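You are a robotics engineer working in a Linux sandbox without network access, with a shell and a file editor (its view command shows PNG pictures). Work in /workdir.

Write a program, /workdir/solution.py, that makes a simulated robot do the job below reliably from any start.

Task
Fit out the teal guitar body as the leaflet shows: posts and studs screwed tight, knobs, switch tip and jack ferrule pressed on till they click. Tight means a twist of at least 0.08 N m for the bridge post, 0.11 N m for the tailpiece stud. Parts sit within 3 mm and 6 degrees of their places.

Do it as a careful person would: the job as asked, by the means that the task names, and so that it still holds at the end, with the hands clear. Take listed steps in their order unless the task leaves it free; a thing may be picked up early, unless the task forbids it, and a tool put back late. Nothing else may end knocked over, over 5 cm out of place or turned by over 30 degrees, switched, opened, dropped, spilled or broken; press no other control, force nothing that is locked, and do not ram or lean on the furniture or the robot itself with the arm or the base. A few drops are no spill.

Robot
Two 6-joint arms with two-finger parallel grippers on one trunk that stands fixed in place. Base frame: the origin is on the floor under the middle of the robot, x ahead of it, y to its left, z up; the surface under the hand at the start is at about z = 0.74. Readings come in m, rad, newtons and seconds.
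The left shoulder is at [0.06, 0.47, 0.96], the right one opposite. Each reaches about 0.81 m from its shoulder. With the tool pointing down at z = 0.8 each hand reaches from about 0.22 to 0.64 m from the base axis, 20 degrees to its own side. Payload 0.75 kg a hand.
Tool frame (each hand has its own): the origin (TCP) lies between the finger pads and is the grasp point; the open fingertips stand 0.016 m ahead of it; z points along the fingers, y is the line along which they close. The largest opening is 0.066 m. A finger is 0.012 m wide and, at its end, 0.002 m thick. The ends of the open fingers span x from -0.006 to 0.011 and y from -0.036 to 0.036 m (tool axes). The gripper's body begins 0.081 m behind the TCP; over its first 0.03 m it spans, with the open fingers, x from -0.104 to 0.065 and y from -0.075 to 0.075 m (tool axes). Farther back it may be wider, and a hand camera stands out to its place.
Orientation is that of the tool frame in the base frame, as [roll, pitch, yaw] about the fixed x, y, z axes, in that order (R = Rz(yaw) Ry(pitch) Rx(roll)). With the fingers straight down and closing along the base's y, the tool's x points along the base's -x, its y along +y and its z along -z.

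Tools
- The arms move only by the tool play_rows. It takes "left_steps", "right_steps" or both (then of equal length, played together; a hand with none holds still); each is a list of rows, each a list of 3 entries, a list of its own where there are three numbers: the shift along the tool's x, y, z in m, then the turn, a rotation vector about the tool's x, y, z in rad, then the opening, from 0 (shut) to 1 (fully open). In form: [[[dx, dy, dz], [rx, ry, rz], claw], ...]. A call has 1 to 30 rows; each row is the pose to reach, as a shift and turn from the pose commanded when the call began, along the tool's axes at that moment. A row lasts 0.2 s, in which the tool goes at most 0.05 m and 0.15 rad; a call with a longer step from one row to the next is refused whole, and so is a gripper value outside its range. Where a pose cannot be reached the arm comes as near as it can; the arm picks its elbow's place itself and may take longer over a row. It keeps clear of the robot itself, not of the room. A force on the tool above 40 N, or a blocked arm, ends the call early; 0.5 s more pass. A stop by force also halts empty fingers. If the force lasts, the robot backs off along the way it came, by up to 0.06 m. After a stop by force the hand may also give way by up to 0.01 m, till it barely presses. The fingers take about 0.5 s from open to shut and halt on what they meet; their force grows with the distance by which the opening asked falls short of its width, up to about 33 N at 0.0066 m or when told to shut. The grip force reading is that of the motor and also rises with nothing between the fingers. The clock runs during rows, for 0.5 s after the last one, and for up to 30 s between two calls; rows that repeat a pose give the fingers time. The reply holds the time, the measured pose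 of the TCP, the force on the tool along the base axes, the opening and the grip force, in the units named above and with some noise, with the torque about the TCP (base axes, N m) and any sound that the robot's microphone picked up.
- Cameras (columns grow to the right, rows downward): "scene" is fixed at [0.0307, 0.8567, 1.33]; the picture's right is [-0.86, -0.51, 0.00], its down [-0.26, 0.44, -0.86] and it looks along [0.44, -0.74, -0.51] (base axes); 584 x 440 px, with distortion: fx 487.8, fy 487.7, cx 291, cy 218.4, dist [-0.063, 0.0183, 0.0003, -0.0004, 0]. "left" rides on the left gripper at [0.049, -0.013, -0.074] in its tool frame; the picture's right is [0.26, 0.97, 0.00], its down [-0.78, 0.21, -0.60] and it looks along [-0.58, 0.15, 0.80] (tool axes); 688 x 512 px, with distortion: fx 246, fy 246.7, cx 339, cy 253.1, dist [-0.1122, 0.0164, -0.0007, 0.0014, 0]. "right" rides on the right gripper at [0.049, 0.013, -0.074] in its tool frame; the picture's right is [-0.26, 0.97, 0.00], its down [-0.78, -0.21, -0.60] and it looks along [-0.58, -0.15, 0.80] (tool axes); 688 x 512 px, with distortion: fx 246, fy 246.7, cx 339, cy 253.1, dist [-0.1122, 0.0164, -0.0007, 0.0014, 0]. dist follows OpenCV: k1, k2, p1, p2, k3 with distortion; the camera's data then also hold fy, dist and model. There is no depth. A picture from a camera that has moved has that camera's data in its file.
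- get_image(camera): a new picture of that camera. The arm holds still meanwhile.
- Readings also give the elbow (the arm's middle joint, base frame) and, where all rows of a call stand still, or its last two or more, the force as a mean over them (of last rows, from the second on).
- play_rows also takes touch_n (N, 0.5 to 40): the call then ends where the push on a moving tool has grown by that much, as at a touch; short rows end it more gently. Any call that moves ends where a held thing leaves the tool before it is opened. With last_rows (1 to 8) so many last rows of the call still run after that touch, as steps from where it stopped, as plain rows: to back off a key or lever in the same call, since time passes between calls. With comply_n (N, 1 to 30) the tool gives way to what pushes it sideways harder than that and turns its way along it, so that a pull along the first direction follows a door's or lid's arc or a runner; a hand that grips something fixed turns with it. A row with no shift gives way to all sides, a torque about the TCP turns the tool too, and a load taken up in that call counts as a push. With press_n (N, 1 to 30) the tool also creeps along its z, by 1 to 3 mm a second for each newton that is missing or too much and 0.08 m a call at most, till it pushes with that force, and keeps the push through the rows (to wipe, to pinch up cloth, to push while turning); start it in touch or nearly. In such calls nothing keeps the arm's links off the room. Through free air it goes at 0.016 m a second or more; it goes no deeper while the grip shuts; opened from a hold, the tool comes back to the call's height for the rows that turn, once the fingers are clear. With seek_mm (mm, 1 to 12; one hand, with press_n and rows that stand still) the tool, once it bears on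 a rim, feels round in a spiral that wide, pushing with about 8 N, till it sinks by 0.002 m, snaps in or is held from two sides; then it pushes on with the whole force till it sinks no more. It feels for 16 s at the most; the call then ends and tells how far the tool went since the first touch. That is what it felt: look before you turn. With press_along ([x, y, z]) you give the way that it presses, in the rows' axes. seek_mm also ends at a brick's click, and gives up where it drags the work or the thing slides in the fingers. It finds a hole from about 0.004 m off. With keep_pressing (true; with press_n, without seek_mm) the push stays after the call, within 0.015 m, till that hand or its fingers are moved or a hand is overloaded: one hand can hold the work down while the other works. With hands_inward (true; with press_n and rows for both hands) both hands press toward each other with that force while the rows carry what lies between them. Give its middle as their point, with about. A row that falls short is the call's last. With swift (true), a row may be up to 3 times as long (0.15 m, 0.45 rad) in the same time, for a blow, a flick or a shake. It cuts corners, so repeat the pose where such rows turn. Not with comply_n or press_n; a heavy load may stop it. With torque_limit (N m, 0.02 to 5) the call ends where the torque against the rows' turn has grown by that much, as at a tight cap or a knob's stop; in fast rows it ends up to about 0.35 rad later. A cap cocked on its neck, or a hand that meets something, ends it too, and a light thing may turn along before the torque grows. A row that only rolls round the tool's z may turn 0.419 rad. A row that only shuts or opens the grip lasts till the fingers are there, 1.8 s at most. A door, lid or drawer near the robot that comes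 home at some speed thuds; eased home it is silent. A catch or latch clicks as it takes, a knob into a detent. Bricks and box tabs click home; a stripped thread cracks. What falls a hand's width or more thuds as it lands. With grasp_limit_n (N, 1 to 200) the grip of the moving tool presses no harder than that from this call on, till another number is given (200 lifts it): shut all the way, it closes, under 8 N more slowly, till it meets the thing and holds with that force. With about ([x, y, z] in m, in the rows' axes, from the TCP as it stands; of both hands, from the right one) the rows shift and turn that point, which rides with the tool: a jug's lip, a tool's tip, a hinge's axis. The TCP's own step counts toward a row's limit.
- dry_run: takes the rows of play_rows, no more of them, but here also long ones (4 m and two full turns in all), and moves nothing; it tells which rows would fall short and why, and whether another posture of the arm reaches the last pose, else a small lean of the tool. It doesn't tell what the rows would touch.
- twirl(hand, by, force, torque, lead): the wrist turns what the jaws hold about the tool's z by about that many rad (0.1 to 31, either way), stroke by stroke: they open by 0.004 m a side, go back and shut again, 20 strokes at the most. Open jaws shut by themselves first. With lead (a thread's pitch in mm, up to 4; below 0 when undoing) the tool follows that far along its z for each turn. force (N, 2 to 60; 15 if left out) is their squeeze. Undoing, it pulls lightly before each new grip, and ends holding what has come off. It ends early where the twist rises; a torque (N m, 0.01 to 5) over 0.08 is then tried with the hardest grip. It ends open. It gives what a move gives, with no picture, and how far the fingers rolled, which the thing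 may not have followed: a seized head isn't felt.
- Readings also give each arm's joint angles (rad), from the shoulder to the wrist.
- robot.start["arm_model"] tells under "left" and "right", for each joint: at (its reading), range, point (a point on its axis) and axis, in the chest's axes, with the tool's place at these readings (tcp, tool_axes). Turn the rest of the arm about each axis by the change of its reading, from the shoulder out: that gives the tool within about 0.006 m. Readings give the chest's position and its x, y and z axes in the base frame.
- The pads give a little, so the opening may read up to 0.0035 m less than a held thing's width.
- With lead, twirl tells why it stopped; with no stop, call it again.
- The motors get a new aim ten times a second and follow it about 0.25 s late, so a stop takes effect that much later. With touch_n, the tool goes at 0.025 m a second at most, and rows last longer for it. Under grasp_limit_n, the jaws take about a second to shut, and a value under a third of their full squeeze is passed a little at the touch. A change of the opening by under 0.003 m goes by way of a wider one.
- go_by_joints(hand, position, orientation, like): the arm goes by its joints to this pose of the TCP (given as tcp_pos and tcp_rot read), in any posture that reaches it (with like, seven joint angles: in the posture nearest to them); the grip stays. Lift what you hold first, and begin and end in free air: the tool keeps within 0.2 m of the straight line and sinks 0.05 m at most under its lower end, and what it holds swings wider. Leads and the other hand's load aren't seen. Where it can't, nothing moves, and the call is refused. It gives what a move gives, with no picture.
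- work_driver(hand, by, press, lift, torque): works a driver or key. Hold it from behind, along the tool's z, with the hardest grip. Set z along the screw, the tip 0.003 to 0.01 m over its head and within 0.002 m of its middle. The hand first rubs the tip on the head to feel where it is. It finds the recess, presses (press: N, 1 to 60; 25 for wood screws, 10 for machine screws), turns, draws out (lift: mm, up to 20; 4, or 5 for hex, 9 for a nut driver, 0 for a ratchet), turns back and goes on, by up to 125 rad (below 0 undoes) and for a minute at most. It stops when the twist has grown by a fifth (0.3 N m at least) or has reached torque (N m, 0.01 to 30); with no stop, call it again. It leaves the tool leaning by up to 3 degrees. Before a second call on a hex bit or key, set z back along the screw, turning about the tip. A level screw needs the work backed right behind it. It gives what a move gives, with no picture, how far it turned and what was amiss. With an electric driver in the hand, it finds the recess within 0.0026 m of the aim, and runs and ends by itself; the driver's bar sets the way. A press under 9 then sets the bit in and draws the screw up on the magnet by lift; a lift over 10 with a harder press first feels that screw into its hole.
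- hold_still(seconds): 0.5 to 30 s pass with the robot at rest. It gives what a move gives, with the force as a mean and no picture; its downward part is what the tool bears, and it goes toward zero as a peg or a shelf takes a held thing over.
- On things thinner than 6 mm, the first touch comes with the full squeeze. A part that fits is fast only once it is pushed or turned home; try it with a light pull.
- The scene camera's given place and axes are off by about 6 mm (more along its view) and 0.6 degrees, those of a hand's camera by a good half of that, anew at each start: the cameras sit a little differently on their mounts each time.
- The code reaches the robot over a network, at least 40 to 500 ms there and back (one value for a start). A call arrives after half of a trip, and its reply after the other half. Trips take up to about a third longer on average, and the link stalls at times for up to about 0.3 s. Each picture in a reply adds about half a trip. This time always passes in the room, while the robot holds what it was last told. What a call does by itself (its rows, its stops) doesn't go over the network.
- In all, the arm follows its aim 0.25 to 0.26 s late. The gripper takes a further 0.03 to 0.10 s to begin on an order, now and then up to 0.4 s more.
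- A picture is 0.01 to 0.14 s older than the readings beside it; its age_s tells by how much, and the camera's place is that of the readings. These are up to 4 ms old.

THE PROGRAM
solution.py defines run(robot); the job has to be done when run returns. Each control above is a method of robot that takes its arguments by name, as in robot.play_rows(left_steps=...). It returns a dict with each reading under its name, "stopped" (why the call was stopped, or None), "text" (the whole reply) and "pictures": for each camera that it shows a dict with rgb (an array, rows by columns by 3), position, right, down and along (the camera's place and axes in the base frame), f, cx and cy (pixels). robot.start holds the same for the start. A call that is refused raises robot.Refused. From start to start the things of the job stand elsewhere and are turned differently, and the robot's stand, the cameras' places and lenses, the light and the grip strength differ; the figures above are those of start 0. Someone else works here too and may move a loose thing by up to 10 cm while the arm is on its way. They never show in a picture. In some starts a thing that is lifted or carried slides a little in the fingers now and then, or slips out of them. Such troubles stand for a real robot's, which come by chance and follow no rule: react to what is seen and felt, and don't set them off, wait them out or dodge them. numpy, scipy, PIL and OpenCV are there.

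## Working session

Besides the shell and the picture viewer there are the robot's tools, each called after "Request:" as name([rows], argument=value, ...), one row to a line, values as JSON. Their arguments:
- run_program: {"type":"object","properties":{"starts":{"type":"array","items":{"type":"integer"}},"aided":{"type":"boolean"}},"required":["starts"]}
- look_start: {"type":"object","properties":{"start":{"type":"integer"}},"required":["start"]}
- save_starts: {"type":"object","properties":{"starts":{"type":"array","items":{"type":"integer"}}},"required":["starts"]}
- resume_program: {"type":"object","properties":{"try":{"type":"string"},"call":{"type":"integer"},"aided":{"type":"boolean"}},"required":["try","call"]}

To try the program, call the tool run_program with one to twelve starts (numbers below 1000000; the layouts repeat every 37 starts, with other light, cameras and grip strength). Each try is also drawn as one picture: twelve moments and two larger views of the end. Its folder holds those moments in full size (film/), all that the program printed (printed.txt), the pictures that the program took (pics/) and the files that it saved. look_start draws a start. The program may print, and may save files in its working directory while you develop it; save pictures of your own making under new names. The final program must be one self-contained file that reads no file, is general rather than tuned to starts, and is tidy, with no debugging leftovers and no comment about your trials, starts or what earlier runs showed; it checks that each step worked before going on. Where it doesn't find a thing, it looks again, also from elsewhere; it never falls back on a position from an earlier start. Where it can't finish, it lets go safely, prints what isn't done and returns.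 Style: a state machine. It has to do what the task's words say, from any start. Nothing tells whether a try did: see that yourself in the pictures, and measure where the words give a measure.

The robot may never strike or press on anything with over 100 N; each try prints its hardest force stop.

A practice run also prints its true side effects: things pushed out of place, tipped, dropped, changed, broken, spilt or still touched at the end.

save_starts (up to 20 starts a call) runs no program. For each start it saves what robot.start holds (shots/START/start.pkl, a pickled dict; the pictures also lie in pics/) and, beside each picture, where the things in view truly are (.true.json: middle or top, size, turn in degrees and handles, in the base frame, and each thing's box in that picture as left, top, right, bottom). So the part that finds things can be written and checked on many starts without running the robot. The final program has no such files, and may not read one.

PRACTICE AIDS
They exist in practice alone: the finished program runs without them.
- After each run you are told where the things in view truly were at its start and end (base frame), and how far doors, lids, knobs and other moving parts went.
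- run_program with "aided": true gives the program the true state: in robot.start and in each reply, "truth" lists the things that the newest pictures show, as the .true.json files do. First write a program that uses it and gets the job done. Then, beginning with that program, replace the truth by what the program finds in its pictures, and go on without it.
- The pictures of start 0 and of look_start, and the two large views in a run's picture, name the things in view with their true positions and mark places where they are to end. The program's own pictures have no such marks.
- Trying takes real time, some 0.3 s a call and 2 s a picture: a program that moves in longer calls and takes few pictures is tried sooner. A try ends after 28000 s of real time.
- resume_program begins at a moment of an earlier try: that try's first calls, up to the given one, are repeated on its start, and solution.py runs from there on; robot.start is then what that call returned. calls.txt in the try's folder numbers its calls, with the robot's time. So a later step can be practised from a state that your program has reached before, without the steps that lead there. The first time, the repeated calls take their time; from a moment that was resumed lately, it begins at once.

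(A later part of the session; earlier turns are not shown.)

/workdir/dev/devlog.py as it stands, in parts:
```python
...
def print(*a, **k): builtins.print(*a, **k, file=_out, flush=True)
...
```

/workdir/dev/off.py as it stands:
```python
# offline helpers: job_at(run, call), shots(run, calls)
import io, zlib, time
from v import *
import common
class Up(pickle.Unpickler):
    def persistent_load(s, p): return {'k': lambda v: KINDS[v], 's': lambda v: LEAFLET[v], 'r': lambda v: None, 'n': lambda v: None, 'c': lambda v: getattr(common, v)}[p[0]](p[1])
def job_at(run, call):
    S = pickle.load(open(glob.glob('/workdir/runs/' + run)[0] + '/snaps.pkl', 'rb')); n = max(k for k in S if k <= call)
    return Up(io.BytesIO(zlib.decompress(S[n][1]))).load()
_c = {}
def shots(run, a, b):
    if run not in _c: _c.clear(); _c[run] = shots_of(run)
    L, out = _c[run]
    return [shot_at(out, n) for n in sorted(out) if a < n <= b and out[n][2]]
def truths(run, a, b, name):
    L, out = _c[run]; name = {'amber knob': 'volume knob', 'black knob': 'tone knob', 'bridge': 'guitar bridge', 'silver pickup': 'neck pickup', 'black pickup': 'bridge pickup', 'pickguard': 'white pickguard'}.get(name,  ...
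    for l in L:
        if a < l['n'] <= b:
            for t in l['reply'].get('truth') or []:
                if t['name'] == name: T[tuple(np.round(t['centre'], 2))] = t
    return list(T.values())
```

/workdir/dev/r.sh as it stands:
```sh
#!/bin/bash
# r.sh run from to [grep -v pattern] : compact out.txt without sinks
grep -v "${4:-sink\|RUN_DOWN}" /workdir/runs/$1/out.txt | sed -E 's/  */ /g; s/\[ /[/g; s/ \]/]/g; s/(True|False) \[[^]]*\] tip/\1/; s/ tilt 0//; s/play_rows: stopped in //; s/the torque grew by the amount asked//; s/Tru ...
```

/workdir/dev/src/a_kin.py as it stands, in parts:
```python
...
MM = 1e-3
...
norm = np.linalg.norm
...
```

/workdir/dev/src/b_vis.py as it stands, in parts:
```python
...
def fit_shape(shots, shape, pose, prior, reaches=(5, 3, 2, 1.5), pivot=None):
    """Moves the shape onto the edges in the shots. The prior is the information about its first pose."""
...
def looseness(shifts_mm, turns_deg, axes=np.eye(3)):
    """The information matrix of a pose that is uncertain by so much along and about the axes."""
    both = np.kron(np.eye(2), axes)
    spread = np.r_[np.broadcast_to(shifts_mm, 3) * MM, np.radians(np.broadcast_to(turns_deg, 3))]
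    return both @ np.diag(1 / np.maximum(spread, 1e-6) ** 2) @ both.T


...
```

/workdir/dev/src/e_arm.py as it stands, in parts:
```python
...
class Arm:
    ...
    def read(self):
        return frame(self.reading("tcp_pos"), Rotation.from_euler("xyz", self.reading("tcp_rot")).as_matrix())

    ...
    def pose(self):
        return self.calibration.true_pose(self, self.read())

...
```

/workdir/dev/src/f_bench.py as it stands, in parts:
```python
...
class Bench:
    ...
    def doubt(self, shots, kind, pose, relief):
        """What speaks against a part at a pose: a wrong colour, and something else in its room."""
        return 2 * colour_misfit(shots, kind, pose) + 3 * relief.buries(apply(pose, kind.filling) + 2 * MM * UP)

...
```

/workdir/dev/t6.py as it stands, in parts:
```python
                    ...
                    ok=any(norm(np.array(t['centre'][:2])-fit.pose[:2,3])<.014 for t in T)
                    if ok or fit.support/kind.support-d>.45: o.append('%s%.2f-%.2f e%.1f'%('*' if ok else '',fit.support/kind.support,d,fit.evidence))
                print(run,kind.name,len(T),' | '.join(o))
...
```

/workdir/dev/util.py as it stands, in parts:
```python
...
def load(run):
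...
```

View /tmp/a.png

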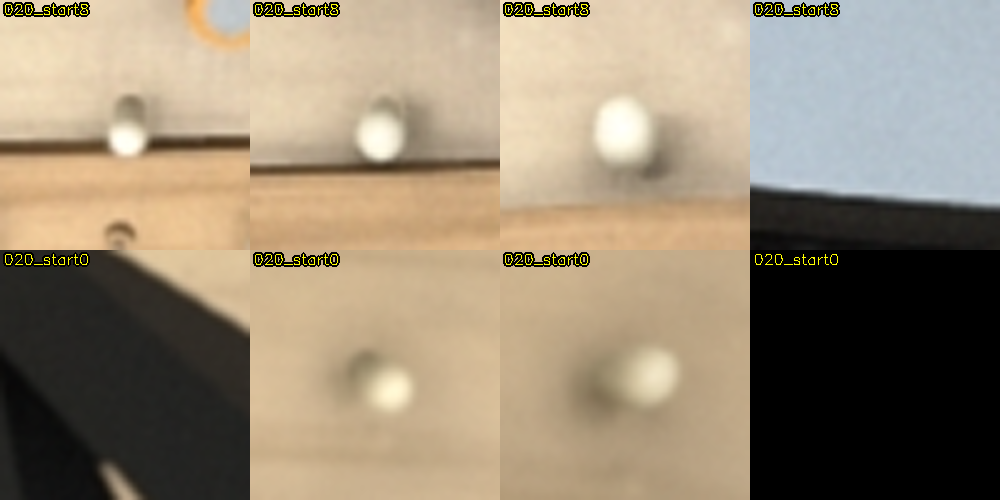

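```bash
cd /workdir/dev && python3 - <<'E'
s=open('t6.py').read()
s=s.replace("""                    if ok or fit.support/kind.support-d>.45: o.append('%s%.2f-%.2f e%.1f'%('*' if ok else '',fit.support/kind.support,d,fit.evidence))""","""                    f2=fit_shape(S,kind.shape,g,looseness((3,3,1),(0.3,0.3,3)),(3,2,1.5)); d2=b.doubt(S,kind,f2.pose,relief)
                    if ok or max(fit.support/kind.support-d,f2.support/kind.support-d2)>.55: o.append('%s(%d,%d) %.2f/%.2f L%d'%('*' if ok else '',*(fit.pose[:2,3]/MM),fit.support/kind.support-d,f2.support/kind.support-d2,f2.length))""").replace('<.014','<.02')
open('t6.py','w').write(s)
E
python3 t6.py tip 017_start1 017_start3 017_start4 019_start5 019_start7 019_start9 020_start0 020_start2 020_start6 020_start8; python3 t6.py ' ' 020_start8 020_start0 019_start7
```

```text
017_start1 switch tip 0 (623,359) 0.76/0.78 L194
017_start3 switch tip 0 (472,439) 0.84/0.84 L134 | (756,236) 0.60/0.60 L180 | (245,573) 0.57/0.57 L64
017_start4 switch tip 1 *(413,396) 0.87/0.87 L88 | (717,53) 0.70/0.70 L106
019_start5 switch tip 0 (348,430) 0.92/0.92 L100 | (689,320) 0.56/0.56 L246 | (729,363) 0.63/0.63 L166
019_start7 switch tip 0 (536,502) 1.04/1.04 L87 | (250,612) 0.58/0.58 L60
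019_start9 switch tip 0 (480,493) 1.04/1.08 L100
020_start0 switch tip 0 (495,524) 0.84/0.84 L97
020_start2 switch tip 1 *(619,418) 1.15/1.15 L198 | (576,392) 0.57/0.53 L146
020_start6 switch tip 1 *(390,403) 1.03/1.03 L88 | (257,609) 0.59/0.59 L63
020_start8 switch tip 0 (430,372) 0.66/0.61 L78 | (259,571) 0.68/0.68 L55
020_start8 switch washer 1 *(510,393) 1.18/1.18 L374
020_start8 amber knob 2 *(430,370) 1.21/1.21 L240 | *(411,308) 1.01/1.01 L257
020_start8 black knob 2 *(553,471) 1.10/1.10 L223 | *(326,402) 1.11/1.11 L216
020_start8 jack ferrule 0 (744,266) 1.00/1.00 L242
020_start8 switch tip 0 (259,571) 0.68/0.68 L55
020_start8 pickup ring 2 *(475,-299) 1.05/1.05 L1476 | *(358,-534) 1.06/1.06 L1076 | *(466,-301) 0.85/0.85 L1443 | *(484,-298) 0.81/0.81 L1530
020_start8 black pickup 1 *(342,-377) 0.98/0.98 L792 | *(335,-369) 0.79/0.79 L780 | *(348,-384) 0.75/0.75 L801 | (355,-392) 0.67/0.67 L797
020_start8 silver pickup 1 *(317,-289) 1.09/1.10 L674
020_start8 bridge post 2 *(444,-450) 1.06/1.06 L129 | *(508,-410) 1.02/1.02 L249
020_start8 tailpiece stud 2 *(512,-514) 1.13/1.13 L206
020_start0 switch washer 1 *(505,420) 1.13/1.13 L386 | *(508,432) 0.35/0.35 L369
020_start0 amber knob 2 *(420,354) 1.10/1.10 L244 | *(277,405) 0.90/0.90 L246 | (760,296) 0.55/0.55 L383
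020_start0 black knob 2 *(760,296) 0.89/0.89 L383 | *(374,433) 1.03/1.03 L277 | *(746,299) 0.19/0.19 L418
020_start0 jack ferrule 0 (415,288) 1.10/1.10 L152
020_start0 switch tip 0 (495,524) 0.84/0.84 L97
020_start0 pickup ring 2 *(435,-353) 1.07/1.07 L1186 | *(660,-423) 0.96/0.96 L1828 | *(444,-350) 0.81/0.81 L1219 | *(426,-356) 0.81/0.81 L1164
020_start0 black pickup 1 (674,-286) 0.56/0.56 L1235 | *(326,-339) 0.96/0.96 L716 | *(336,-342) 0.75/0.75 L726
020_start0 silver pickup 1 *(674,-286) 1.20/1.20 L945 | *(663,-285) 0.74/0.74 L959 | *(684,-287) 0.74/0.74 L913
020_start0 bridge post 2 *(517,-392) 0.97/0.97 L205 | *(502,-234) 0.98/0.98 L199
020_start0 tailpiece stud 2 *(289,-255) 1.05/1.05 L211 | *(350,-480) 1.03/1.03 L222 | *(285,-270) 0.39/0.39 L207
019_start7 switch washer 1 *(495,432) 1.17/1.17 L379 | *(498,442) 0.41/0.41 L359
019_start7 amber knob 2 *(506,558) 1.20/1.20 L270 | (736,313) 0.64/0.64 L412 | *(377,351) 1.01/1.01 L271
019_start7 black knob 2 *(736,313) 1.09/1.09 L412 | *(308,400) 0.94/0.94 L239
019_start7 jack ferrule 0 (355,454) 1.16/1.16 L176
019_start7 switch tip 0 (536,502) 1.04/1.04 L87 | (250,612) 0.58/0.58 L60
019_start7 pickup ring 2 *(446,-268) 1.05/1.05 L1330 | *(735,-283) 0.93/0.93 L1600 | *(454,-264) 0.84/0.84 L1349 | *(732,-275) 0.77/0.77 L1633
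019_start7 black pickup 1 *(322,-314) 0.93/0.93 L725 | *(311,-317) 0.77/0.77 L715 | *(331,-311) 0.71/0.71 L738
019_start7 silver pickup 1 *(344,-237) 0.84/0.84 L590
019_start7 bridge post 2 *(430,-493) 0.92/0.92 L94 | *(591,-497) 0.86/0.86 L144
019_start7 tailpiece stud 2 *(404,-359) 1.09/1.09 L162 | *(620,-335) 0.93/0.93 L413
```

```bash
cd /workdir/dev && for r in 020_start6 020_start8 020_start2 020_start0; do echo $r; grep -A12 'SCRUTINISE' /workdir/runs/$r/out.txt | awk '/SCRUTINISE/{f=1} /SEARCH/{f=0} f&&/weigh/{print}' | sed 's/yaw.*tilt/T/' | cut -c1-130 | awk '{k=$2; gsub(/^e[0-9]+\/[0-9.]+/,"",k); k=substr(k,1,3) substr(k,6,2); if(!(k in s)){s[k]=1; print}}'; done; bash r.sh 020_start8 1 400 | sed -n '/^STEP 0/,/^STEP 1/p' | head -75
```

```text
020_start6
   weigh#129 e8/0.58(651,-253,751)t124 e7/0.53(652,-253,750)t55 T 126 foot 731
   weigh#186 e5/0.47(532,-329,750)t89 T 90 foot 738
   weigh#389 e10/0.69(501,73,792)t0 T 0 foot 778
   weigh#446 e12/0.74(428,93,792)t0 e9/0.62(428,93,793)t174 T 0 foot 778
   weigh#490 e12/0.75(427,84,792)t0 e9/0.62(427,84,793)t174 T 0 foot 778
   weigh#550 e12/0.75(420,87,792)t0 e9/0.61(420,87,793)t175 T 0 foot 778
   weigh#591 e12/0.75(427,83,792)t0 e9/0.59(427,83,793)t173 e5/0.47(428,83,793)t159 T 0 foot 778
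   weigh#762 e10/0.63(373,15,780)t68 T 67 foot 763
   weigh#836  
   weigh#866 e8/0.59(381,15,781)t58 T 60 foot 761
   weigh#976 e10/0.63(383,13,780)t59 T 59 foot 763
   weigh#1440 e5/0.46(418,499,759)t14 
020_start8
   weigh#477  
   weigh#558 e11/0.71(334,-526,758)t148 e8/0.63(329,-533,745)t34 T 147 foot 738
   weigh#617 e13/0.77(489,-367,749)t87 e5/0.46(488,-365,748)t93 T 90 foot 737
   weigh#1036 e7/0.73(466,324,748)t0 
   weigh#1147 e6/0.62(602,282,758)t79 e5/0.58(600,282,758)t79 
020_start2
   weigh#100 e12/0.76(497,186,793)t1 e9/0.61(497,186,794)t175 T 0 foot 778
   weigh#328 e19/0.65(406,-283,746)t0 e12/0.49(407,-283,747)t39 e13/0.55(406,-284,743)t161 T 0 foot 740
   weigh#438 e12/0.75(521,-228,748)t87 e5/0.45(522,-230,748)t90 T 90 foot 737
   weigh#638 e29/0.78(365,-4,790)t7 e19/0.74(366,-4,786)t171 e10/0.44(365,-14,790)t20 T 0 foot 784
   weigh#866 e7/0.54(332,516,747)t73 
   weigh#943  
020_start0
   weigh#78 e7/0.52(501,-306,751)t125 e5/0.46(501,-305,751)t54 T 127 foot 730
   weigh#91 e10/0.68(516,-392,755)t0 T 0 foot 740
   weigh#344  
   weigh#408 e8/0.61(415,288,757)t0 
   weigh#538 e5/0.46(436,77,795)t73 
STEP 0 bridge post #46 t60
 PLAN #46 t60
 plan right cost 2.4 gcost 0.0 lean 24 seats 1 [1.2 0. 14.5] places 18 width 19
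 APPROACH #46 t60
 travel#47 [-2.8 -1.2 -2.3] gap 42.8
 fit#48 0.82 [1.4 1.8 -1.1 -0. -0. -0.]
 TAKE #48 t82
 settled#51 
 gap 18.7 24.6
 CARRY #52 t87
 dest 1 [502.6 22. 773.8] lean 24 cost 1.2 stretch 0.578
 travel#53 [-0.6 -3.7 -4.5] gap 18.7
 cal#54 [-0.3 -0.4 -0.4]
 fit#54 0.80 [2.5 1.9 -0.5 3.2 -3.8 0.4]
 inspect  [-2.3 -0.6 1.8 0.1 -4.9 -0.4]
 dest 1 [502.6 22. 773.8] lean 19 cost 1.6 stretch 0.594
 travel#55 [2.5 0.2 1.5] gap 18.7
 cal#56 [0.2 0.2 0.1]
 fit#56 0.81 [0.3 0.2 -0.2 0.1 -0.1 0.1]
 inspect  [-0. -0. 0. 0. 0. -0.1]
 INSERT #56 t94
 stir[0. -2.7 1.1 1.] [0.3 0. -3.3 -0.2] F [8 10 7]
 stir[-3.3 -6.3 1.1 2.5] [2.1 1.5 -4. -0.] F [8 11 8]
 stir[-4. -6.3 1.1 2.5] [1.6 1.1 -4. -0.3] F [8 10 10]
 stir[-4. -6.3 2. 3.5] [1. 0.7 -4.1 -0.1] F [9 9 9]
 stir[-4.1 -6.3 2.9 4.5] [0.8 0.2 -4.4 -0.2] F [-2 -3 7]
 CARRY #64 t111
 dest 1 [502.6 22. 773.8] lean 19 cost 1.6 stretch 0.594
 travel#65 [-0.2 -0.6 -1.5] gap 18.4
 cal#66 [-0.4 -0.3 -0.8]
 fit#66 0.78 [-1.6 -1.8 0.9 -7.6 8.4 0.2]
 inspect  [1.9 -0.1 -1.6 -0.4 11.3 -1.3]
 dest 1 [502.6 22. 773.8] lean 31 cost 1.7 stretch 0.554
 travel#67 [-1.5 -0.2 -1.7] gap 18.4
 cal#68 [-0. -0. -0.1]
 fit#68 0.78 [-0.8 -0.6 0.4 -1.8 2.4 -0.2]
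 inspect  [-0. -0.1 0. 0. 0. -0.1]
 INSERT #68 t115
 stir[0. -2.7 1.1 1.] [-0.5 -0.7 -3.1 -0.1] F [-6 -7 6]
 stir[-3.1 -6.3 1.1 2.5] [0.4 0.7 -3.6 -0.2] F [-2 -2 9]
 stir[-3.6 -6.3 2. 3.5] [1.1 1.5 -3.6 -0.2] F [-3 -3 8]
 stir[-3.6 -6.3 2.9 4.5] [1.1 1.8 -3.8 0.1] F [2 2 9]
 CARRY #75 t130
 dest 1 [502.6 22. 773.8] lean 31 cost 1.7 stretch 0.554
 travel#76 [-1. -1.2 -2.9] gap 18.4
 cal#77 [0.2 0.3 0.1]
 fit#77 0.77 [-0.9 -0.7 0.5 -1.6 1.9 -0.1]
 inspect  [0.4 0.1 -1.1 -0. 2.4 0.8]
 dest 1 [502.6 22. 773.8] lean 33 cost 2.0 stretch 0.547
 travel#78 [-1.7 0.4 -3.] gap 18.4
 cal#79 [-0.1 -0.2 -0.1]
 fit#79 0.79 [-0.4 -0.3 0.2 -0.2 0.2 0.1]
 inspect  [0. 0.1 -0. -0. 0. 0.3]
 INSERT #79 t134
 stir[0. -2.7 1.1 1.] [-0.1 1.1 -2.6 0.3] F [4 5 6]
 stir[-2.6 -6.3 1.1 2.5] [0.2 1.2 -2.7 0.3] F [-2 -3 8]
 stir[-2.7 -6.3 2. 3.5] [0.6 1.8 -2.8 0.1] F [3 3 11]
 stir[-2.8 -6.3 2.9 4.5] [0.6 2.1 -3.1 0.3] F [-3 -5 9]
 CARRY #86 t148
 dest 1 [502.6 22. 773.8] lean 33 cost 2.0 stretch 0.547
 travel#87 [-0.8 -1.7 -2.5] gap 18.4
 cal#88 [0.1 -0. 0.3]
 fit#88 0.79 [-0.4 -0.4 0.2 -1.6 2.1 -0.2]
 inspect  [0. 0. 0. 0. -0. -0.2]
 INSERT #88 t151
 stir[0. -2.7 1.1 1.] [0.2 0.2 -2.8 -0.1] F [-1 -2 4]
 stir[-2.8 -6.3 1.1 2.5] [1.5 1.4 -3.1 -0.1] F [-2 -3 6]
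 stir[-3.1 -6.3 2. 3.5] [1.9 1.6 -3.4 -0.] F [2 3 8]
 stir[-3.4 -6.3 2.9 4.5] [1.3 1. -3.5 0.] F [4 4 10]
 CARRY #95 t165
 dest 0 [399.6 28. 785.] lean 33 cost 2.1 stretch 0.503
 travel#96 [-2. -2.3 -3.6] gap 18.4
 cal#97 [-0. -0. 0.]
 fit#97 0.82 [-0.2 -0.1 -0.7 -1.2 2.9 -0.3]
 inspect  [2.5 0.3 0.5 -0.1 3.1 0.8]
```

```bash
cd /workdir/dev && bash r.sh 020_start8 1 2000 XXX | sed -n '/PLAN #558/,/SEARCH #587/p'; bash r.sh 020_start2 1 2000 XXX | sed -n '/CARRY #6[0-9] /,/^STEP 1/p' | grep -v 'cal#[789]' | head -48
```

```text
 PLAN #558 t981
 plan right cost 32.6 gcost 1.0 lean 112 seats 0 [3.7 0. 25.] places 18 width 17
 APPROACH #558 t981
 travel#559 [0.2 -0.9 -1.2] gap 40.7
 fit#560 0.66 [0.2 -1.1 -0.3 1.3 -0.2 -0.4]
 TAKE #560 t990
 travel#561 [-1. 0.5 -0.3] gap 27.7
 sink[9.] [-1.4 1.6 9.2 -0.] F [-2 1 3]
 sink[4.] [-2.1 2.1 4.8 -0.] F [-4 2 10]
 sink[0.2] [1.1 0.9 4.3 -0.5] F [-8 3 26]
 sink[0.2] [1.5 0.6 4.2 -0.6] F [-10 3 31]
 sink[0.2] [2.1 0.8 4. -0.6] F [-10 3 37]
 sink[0.2] [2.2 0.6 3.9 -0.6] F [-9 6 38]
 !#568 row 1 (right hand): the force on the tool passed its limit at 40 N (the readings are from after the stop);M
 sink[0.2] [2.7 0.1 5.3 -1.3] F [0 1 2]
 sink[0.2] [3.2 -0. 3.9 -1.] F [1 3 36]
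 sink[0.2] [3.1 -0.3 3.8 -1.3] F [4 4 30]
 sink[0.2] [2.7 -0.9 3.4 -1.6] F [4 5 32]
 sink[0.2] [2.6 -1. 3.3 -1.4] F [2 4 34]
 sink[0.2] [2.6 -1.1 3.3 -1.4] F [2 3 35]
 settled#574 False
 !#575 row 1 (right hand): the force on the tool passed its limit at 43 N (the readings are from after the stop);M
 gap 22.3 0.1
 CARRY #576 t1007
 dest 0 [487.6 -386.2 743.6] tilt 67 lean 45 cost 3.9 stretch 0.434
 travel#578 [4.6 1.6 1.3] gap 15.5
 fit#579 0.75 [0.4 1.2 -1.8 3.8 -0.6 0.6]
 inspect  [0.5 0.1 2.1 -0.1 -3.6 0.5]
 dest 0 [487.6 -385.8 743.5] tilt 63 lean 45 cost 3.9 stretch 0.434
 travel#580 [4.1 0.7 0.2] gap 15.5
 fit#581 0.79 [0. 0. -0.1 0.3 -0. 0.]
 inspect  [0. 0. 0. 0. -0. 0.3]
 SET_DOWN #581 t1020
 sink[5.] [-3.9 -0.7 3.7 0.1] F [-6 0 3]
 sink[2.] [-1.4 -1.1 1.3 0.2] F [-6 0 4]
 sink[-0.7] [1.6 -0.1 0.5 -0.3] F [-3 0 4]
 SEARCH #587 t1026
 CARRY #69 t113
 dest 1 [497.5 187.4 773.8] lean 0 cost 0.0 stretch 0.526
 travel#70 [-0.7 1. -2.4] gap 3.1
 SEARCH #70 t116
 weigh#87 e12/0.75(497,186,793)t0 e9/0.62(497,187,794)t176 e5/0.45(497,186,793)t53 yaw 14 foot 778
 SCRUTINISE #87 t131
 cal#100 [0. -0.4 -0.3]
 weigh#100 e12/0.76(497,186,793)t1 e9/0.61(497,186,794)t175 yaw 14 foot 778
 PLAN #100 t157
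 plan left cost 0.0 gcost 0.0 lean 0 seats 1 [0. 0. 12.5] places 18 width 19
 APPROACH #100 t157
 travel#101 [-1.4 0.2 -1.5] gap 42.8
 cal#102 [0. -0. 0.1]
 fit#102 0.85 [0.1 -0.2 -0.6 0. 0.1 -0.]
 TAKE #102 t164
 sink[9.] [2.4 -0.6 12.9 0.1] F [2 -1 3]
 sink[4.] [-0.1 1. 3.5 0.1] F [-2 1 2]
 sink[0.2] [0.8 -1. 1. 0.2] F [1 -1 4]
 sink[0.2] [0.1 -0.8 -0.7 -0.1] F [2 -2 2]
 settled#106 
 gap 18.2 33.2
 CARRY #107 t170
 dest 1 [497.6 186.9 773.8] lean 0 cost 0.0 stretch 0.527
 travel#108 [-1.9 0.5 -2.4] gap 18.2
 fit#109 0.95 [-6.7 3.9 -0.2 0. -0. 1.7]
 cal#109 [6.6 -5.4 0.2]
 fit#109 0.71 [-0.3 0. 1.1 -0.7 -1.8 0.1]
 inspect  [-0. 0. -0. -0. -0. 0.]
 dest 1 [497.6 186.9 773.8] lean 0 cost 0.0 stretch 0.527
 travel#110 [-1.3 0.7 -1.1] gap 18.2
 cal#111 [0.1 0.1 -0.4]
 fit#111 0.72 [0.6 -0.3 0. -0.8 -2.2 0.1]
 inspect  [-0.5 0.1 -0.1 -0.2 -2.4 -0.1]
 dest 1 [497.6 186.9 773.8] lean 2 cost 0.0 stretch 0.536
 travel#112 [0.9 0.3 -1.6] gap 18.2
 cal#113 [0.1 0. 0.]
 fit#113 0.79 [-0.4 0.2 0.9 0. -0.2 0.]
 inspect  [-0.1 -0.1 -0. -0. -0. -0.]
 INSERT #113 t177
 sink[5.] [-0.1 -0.6 6. 0.1] F [-1 1 3]
 sink[2.] [0.9 -1.5 3.9 0.1] F [1 0 2]
 stir[0. -2.7 1.1 1.] [-0.4 0.5 -5.2 -0.2] F [0 -1 1]
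 stir[-5.2 -6.3 1.1 2.5] [-0.4 0.5 -6.4 -0.3] F [-1 2 9]
 VERIFY #120 t187
 cal#122 [0.1 -0.3 -0.1]
 fit#122 0.82 [-0.1 -0.1 -0.7 0.1 0.2 0.]
 fit#122 0.82 [-0.1 -0. -0.8 0.2 0.5 0.]
STEP 1 bridge post #122 t188
```

```bash
cd /workdir/dev && cat > q.py <<'E'
import pickle,glob,numpy as np
for d in sorted(glob.glob('/workdir/runs/01[3-9]*')+glob.glob('/workdir/runs/020*')):
    try: L=pickle.load(open(d+'/log.pkl','rb'))
    except Exception as e: continue
    if not L or L[0]['n']>1: continue
    seen={}; out=[]; held=set()
    for l in L:
        if l['n']>420: break
        for t in l['reply'].get('truth') or []:
            c=np.array(t['centre']); k=t['name']; P=seen.setdefault(k,[])
            if c[2]<.762 or 'body' in k:
                if not any(np.linalg.norm(c-p)<.012 for p,_ in P):
                    P.append((c,l['n']))
                    cnt=2 if k in('bridge post','tailpiece stud','pickup ring','volume knob','tone knob') else 1
                    if len(P)>cnt and abs(c[1])>.1: out.append('%s #%d %s t%d'%(k,l['n'],[(tuple(int(v) for v in p[:2]*1e3),n) for p,n in P],t['tilt']))
    print(d[-10:],L[-1]['n'],out[:2])
E
python3 q.py | cut -c1-260
```

```text
013_start1 333 []
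013_start2 226 []
013_start3 216 []
013_start5 71 []
013_start8 53 []
014_start1 329 []
014_start3 399 []
014_start5 422 []
014_start8 156 []
015_start3 175 []
015_start5 212 ['bridge post #35 [((467, -301), 1), ((286, -339), 1), ((415, -244), 35)] t26']
017_start1 466 []
017_start3 852 []
017_start4 767 ['bridge post #113 [((284, -222), 1), ((282, -276), 1), ((401, 292), 113)] t0']
018_start1 684 []
018_start2 750 []
018_start6 35 []
018_start8 385 []
019_start0 402 ['tailpiece stud #111 [((287, -253), 1), ((349, -477), 1), ((289, -283), 111)] t90', 'guitar bridge #136 [((449, -511), 1), ((349, -185), 136)] t0']
019_start5 381 ['bridge post #55 [((467, -301), 1), ((286, -339), 1), ((369, -139), 55)] t0', 'switch washer #285 [((515, 488), 1), ((367, 298), 285)] t0']
019_start7 387 ['bridge post #55 [((440, -491), 1), ((601, -493), 1), ((175, -99), 54), ((472, -289), 55)] t127', 'tailpiece stud #110 [((412, -356), 1), ((629, -332), 1), ((319, -208), 110)] t180']
019_start9 391 ['tailpiece stud #106 [((417, -368), 1), ((453, -229), 1), ((236, -224), 106)] t90', 'volume knob #373 [((294, 479), 1), ((405, 288), 1), ((268, 218), 373)] t180']
020_start0 892 ['bridge post #47 [((501, -231), 1), ((516, -389), 1), ((500, -302), 47)] t127']
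020_start2 1176 ['tailpiece #297 [((453, -271), 1), ((399, -291), 297)] t0']
020_start6 1492 ['bridge post #147 [((336, -450), 1), ((652, -249), 1), ((534, -327), 147)] t94']
020_start8 1411 []
```

```bash
cd /workdir/dev && cat src/c_body.py; sed -n 1,30p src/a_kin.py
```

```text
# ---------------------------------------------------------------- the guitar body

# The body's frame: the origin lies on its face between the bridge posts, x points to the neck.
TABLE = 0.74
FACE = TABLE + 45 * MM
POST_HOLES = [(0, 37), (0, -37)]
STUD_HOLES = [(-48, 41), (-48, -41)]
JACK_HOLE = (-134, -50)
VOLUME_POTS = [(-7, -90), (-37, -130)]
TONE_POTS = [(-80, -85), (-98, -125)]
GUARD_PINS = [(50, -70), (160, -75)]
SWITCH = (188, 84)
CAVITIES = [(53, 0), (138, 0)]
POCKETS = [rectangle((39.4, 71.3), at) for at in CAVITIES] + [rectangle((66, 54), (209, 0))]
POCKET_DEPTH = 15
BODY_OUTLINE = np.array([
    (245.7, 39.6), (235.7, 41.9), (224.7, 45.7), (223.4, 54.6), (231.0, 64.2), (249.8, 75.3), (269.2, 83.6),
    (272.7, 96.0), (266.5, 107.4), (249.3, 117.1), (224.9, 123.1), (199.9, 123.9), (169.8, 117.6), (139.0, 106.5),
    (119.7, 98.4), (103.0, 96.2), (85.6, 98.8), (61.0, 110.8), (30.2, 128.4), (-0.1, 142.8), (-40.0, 152.1),
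    (-80.0, 146.0), (-111.2, 128.3), (-136.0, 97.6), (-153.1, 58.4), (-162.3, 15.2), (-165.0, -25.1),
    (-161.4, -65.7), (-148.8, -104.3), (-126.8, -134.9), (-95.6, -153.5), (-50.1, -162.5), (-9.5, -156.7),
    (26.2, -141.0), (57.1, -120.2), (76.1, -109.5), (97.0, -104.6), (119.6, -107.7), (149.7, -115.0),
    (185.0, -123.1), (214.9, -123.2), (238.7, -117.1), (251.7, -107.1), (254.3, -90.0), (232.8, -77.7),
    (212.2, -65.8), (204.2, -52.6), (207.4, -43.9), (225.0, -40.8), (244.9, -39.0)])


class BodyShape(Shape):
    ROUNDING = 3.9

    def __init__(self):
        super().__init__(spacing=3)
        way = np.r_[0, np.cumsum(norm(np.diff(BODY_OUTLINE, axis=0), axis=1))]
        curve, steps = CubicSpline(way, BODY_OUTLINE), np.arange(0, way[-1], 5.0)
        self.rim, self.rim_tangents = np.c_[curve(steps), 0 * steps], np.c_[5 * curve(steps, 1), 0 * steps]
        for at in POST_HOLES + STUD_HOLES:
            self.circle(6.7, 0.2, at).circle(4, 0.2, at, change=DARKER)
        self.circle(8.75, 0.2, JACK_HOLE).circle(6, 0.2, JACK_HOLE, change=DARKER)
        self.loop(POCKETS[0], 0).loop(POCKETS[1], 0)
        for start, end in zip(POCKETS[2], POCKETS[2][1:]):
            self.line((*start, 0), (*end, 0))
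        angles = np.radians(np.arange(30, 360, 60))
        for at in VOLUME_POTS + TONE_POTS:
            self.loop(6.2 * np.c_[np.cos(angles), np.sin(angles)] + at, 2.35, 0.7)
            self.cone(2.85, (2.35, 11), at, (0.5, 1, 0.5))
        for at in GUARD_PINS:
            self.cone(2.4, (0, 5.9), at, (0.5, 1, 0.5))
        squares = (POCKETS + [rectangle((14, 14), at) for at in POST_HOLES + STUD_HOLES + [JACK_HOLE]]
                   + [rectangle((6, 6), at) for at in self.rim[:, :2]])
        self.hollows = [np.c_[square, np.zeros(4)] * MM for square in squares]
        self.walls = [np.array([(*corner, z) for corner in side for z in (0, -POCKET_DEPTH)]) * MM
                      for pocket in POCKETS for side in zip(pocket, np.roll(pocket, 1, 0))]
        self.cone(5.8, (0, 3.9), SWITCH, (0.3, 0, 1)).cone(2, (3.9, 14.5), SWITCH, (0, 1, 0))

    def outlines(self, eye):
        """Adds the far part of the rounded rim, where it stands against the table."""
        outward = np.cross(self.rim_tangents, UP) / norm(self.rim_tangents, axis=1, keepdims=True)
        sight = eye / MM - self.rim
        view = np.c_[(sight * outward).sum(1), sight[:, 2] + self.ROUNDING]
        view /= norm(view, axis=1, keepdims=True)
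        points = self.rim + self.ROUNDING * (outward * (view[:, 1:] - 1) - UP * (view[:, :1] + 1))
        far = view[:, 0] < -0.02
        return super().outlines(eye) + [self.rows(points[far], self.rim_tangents[far], 0.3, TEALER)]


def depth_in_body(points):
    """How far points of the body's frame lie inside its outline, in mm."""
    outline = BODY_OUTLINE.astype(np.float32)
    return np.array([cv2.pointPolygonTest(outline, (x / MM, y / MM), True) for x, y, _ in points])


def cover(maps, points, signs, pose):
    """The level pose, searched widely around the given one, at which the maps best match the points' signs."""
    for step, count in ((16 * MM, 14), (6 * MM, 3), (2 * MM, 3)):
        steps = np.arange(-count, count + 1) * step
        shifts = np.array([(x, y, 0) for x in steps for y in steps])[:, None]
        turned = [pose @ spun(3 * turn) for turn in steps if abs(turn) < 0.1]
        scores = np.array([sum(sample(values, shot.project(apply(each, points) + shifts)) @ signs
                               for shot, values in maps) for each in turned])
        turn, shift = np.unravel_index(scores.argmax(), scores.shape)
        pose = shifted(turned[turn], shifts[shift, 0])
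    return pose


def cover_teal(shot, pose):
    grid = np.array([(x, y, 0) for x in range(-210, 330, 12) for y in range(-210, 210, 12)]) * MM
    depth = depth_in_body(grid)
    keep = (depth > -40) & ~((abs(grid[:, 1]) < 50 * MM) & (grid[:, 0] > 28 * MM))
    teal = np.where((shot.image[..., 1] < -8) & (shot.image[..., 2] < 0), 1, -1).astype(np.float32) * shot.free
    return cover([(shot, teal)], grid[keep], np.sign(depth[keep]), pose)


def on_leaflet(across, up):
    """A point of the leaning leaflet, from the middle of its lower edge."""
    return np.array([0.5 * up, across, 2 + 0.866 * up]) * MM


def find_leaflet(shots, body):
    """Lays the white margin of the leaflet onto the shots."""
    pairs = [((y, 9), (y, 0), (-12 * MM, 0, 0)) for y in range(-200, 201, 16)]
    pairs += [((side * 203, up), (side * 226, up), 0) for side in (1, -1) for up in range(10, 290, 14)]
    points = np.array([(on_leaflet(*inner), on_leaflet(*outer) + off) for inner, outer, off in pairs]).reshape(-1, 3)
    whiteness = [shot.image[..., 0] - 3 * norm(shot.image[..., 1:], axis=2) for shot in shots]
    maps = [(shot, np.clip(white - 100, -60, 60) * shot.free) for shot, white in zip(shots, whiteness)]
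    return cover(maps, points, np.tile([1, -1], len(pairs)), frame((body[0, 3] + 0.25, body[1, 3], TABLE)))


def search_body(shot, guess, pivot):
    """Fits the body to a shot whose camera is known only roughly."""
    start, best, dice = cover_teal(shot, guess), Fit(guess), np.random.default_rng(0)
    for attempt in range(16):
        scatter = dice.normal(size=6) * (4 * MM, 4 * MM, 10 * MM, 0.04, 0.04, 0.02) * min(attempt, 1)
        rough = fit_shape([shot], BODY, twisted(start, scatter), looseness(20, 6), (16, 16, 12, 9, 6, 6, 4, 3))
        fit = fit_shape([shot], BODY, rough.pose, looseness(20, 6), (3, 2, 1.5), pivot)
        best = max(best, fit, key=lambda each: each.support)
        if best.support > 0.78:
            break
    return best


BODY = BodyShape()


# ---------------------------------------------------------------- calibration

class Calibration:
    """A Kalman filter over the body's place and the errors of both arms.

    An arm's errors are its joints' offsets, the twist of its base, the twist of its hand,
    the stretch of its two long links and the give of its forearm.
    """

    ARM = np.array([25, 6, 7, 50, 45, 45, 1.5, 1.5, 0.5, 4, 4, 1, 0.3, 0.3, 0.9, 2, 2, 2, 2.5, 2.5, 40]) * 1e-3
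    BODY = np.array([0.1, 0.1, 0.0002, 0.3])
    UNMODELLED = np.diag(np.repeat([0.25 * MM, 0.001], 3) ** 2)
    PLACES = {"left": slice(4, 25), "right": slice(25, 46)}

    def __init__(self, body):
        self.state = np.r_[body[:3, 3], yaw_of(body), np.zeros(42)]
        self.spread = np.diag(np.r_[self.BODY, self.ARM, self.ARM] ** 2)

    def body(self, state=None):
        state = self.state if state is None else state
        return frame(state[:3], rot_z(state[3]))

    def true_pose(self, arm, read, state=None):
        errors = (self.state if state is None else state)[self.PLACES[arm.name]]
        q = arm.linkage.joints(read)
        tool, points, axes = arm.linkage.chain(q)
        offsets = errors[:6] + np.eye(6)[3] * errors[20] * np.cross(tool[:3, 3] - points[3], axes[3])[2]
        pose = twisted(arm.linkage.tool(q + offsets) @ inverse(tool) @ read, errors[6:12], points[0])
        pose = shifted(pose, errors[18:20] @ np.diff(points[1:4], axis=0))
        return pose @ frame(errors[12:15], rot(errors[15:18]))

    def read_pose(self, arm, true):
        read = true
        for _ in range(5):
            read = read @ inverse(self.true_pose(arm, read)) @ true
        return read

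    def misfit(self, arm, read, seen, state):
        """The twist from the modelled tool to the tool that sees the body so, and its slopes."""
        def twist(values):
            return twist_between(self.true_pose(arm, read, values), self.body(values) @ inverse(seen))
        here = twist(state)
        return here, np.array([twist(state + step) - here for step in np.eye(len(state)) * 1e-6]).T / 1e-6

    def doubt(self, arm, read):
        """The covariance of the body's pose against the tool, about the tool's origin."""
        seen = inverse(self.true_pose(arm, read)) @ self.body()
        slopes = self.misfit(arm, read, seen, self.state)[1]
        return slopes @ self.spread @ slopes.T + self.UNMODELLED

    def learn(self, arm, read, seen, information):
        """Takes in the body's pose as it was seen in the tool's frame."""
        noise, state = 3 * np.linalg.inv(information + looseness(100, 30)) + self.UNMODELLED, self.state
        for _ in range(3):
            misfit, slopes = self.misfit(arm, read, seen, state)
            gain = self.spread @ slopes.T @ np.linalg.inv(slopes @ self.spread @ slopes.T + noise)
            state = self.state - gain @ (misfit + slopes @ (self.state - state))
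        kept = np.eye(len(state)) - gain @ slopes
        self.state, self.spread = state, kept @ self.spread @ kept.T + gain @ noise @ gain.T
        self.spread[self.PLACES[arm.name], self.PLACES[arm.name]] += np.diag((0.004 * self.ARM) ** 2)

    def loosen_body(self, distance):
        self.spread[:4, :4] += np.diag(np.array([1, 1, 0, 5]) * distance) ** 2


"""Fits out the guitar body in the order of its leaflet.

Everything is placed by sight: wire-frame models of the fingers, the body and the parts are fitted
to the edges in the hand cameras' pictures. The body doubles as the calibration target of the arms.
Poses are 4 x 4 matrices in metres; the models' own measures are given in millimetres.
"""
from copy import copy
from dataclasses import dataclass, field, replace
from enum import Enum, auto
from functools import cached_property
from itertools import product

import cv2
import numpy as np
from scipy.fft import fft2, ifft2
from scipy.interpolate import CubicSpline
from scipy.ndimage import gaussian_filter, gaussian_filter1d, maximum_filter1d
from scipy.spatial.transform import Rotation

MM = 1e-3
UP = np.array([0.0, 0.0, 1.0])
norm = np.linalg.norm


# ---------------------------------------------------------------- poses

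def rot_x(angle):
    c, s = np.cos(angle), np.sin(angle)
    return np.array([[1, 0, 0], [0, c, -s], [0, s, c]])
```

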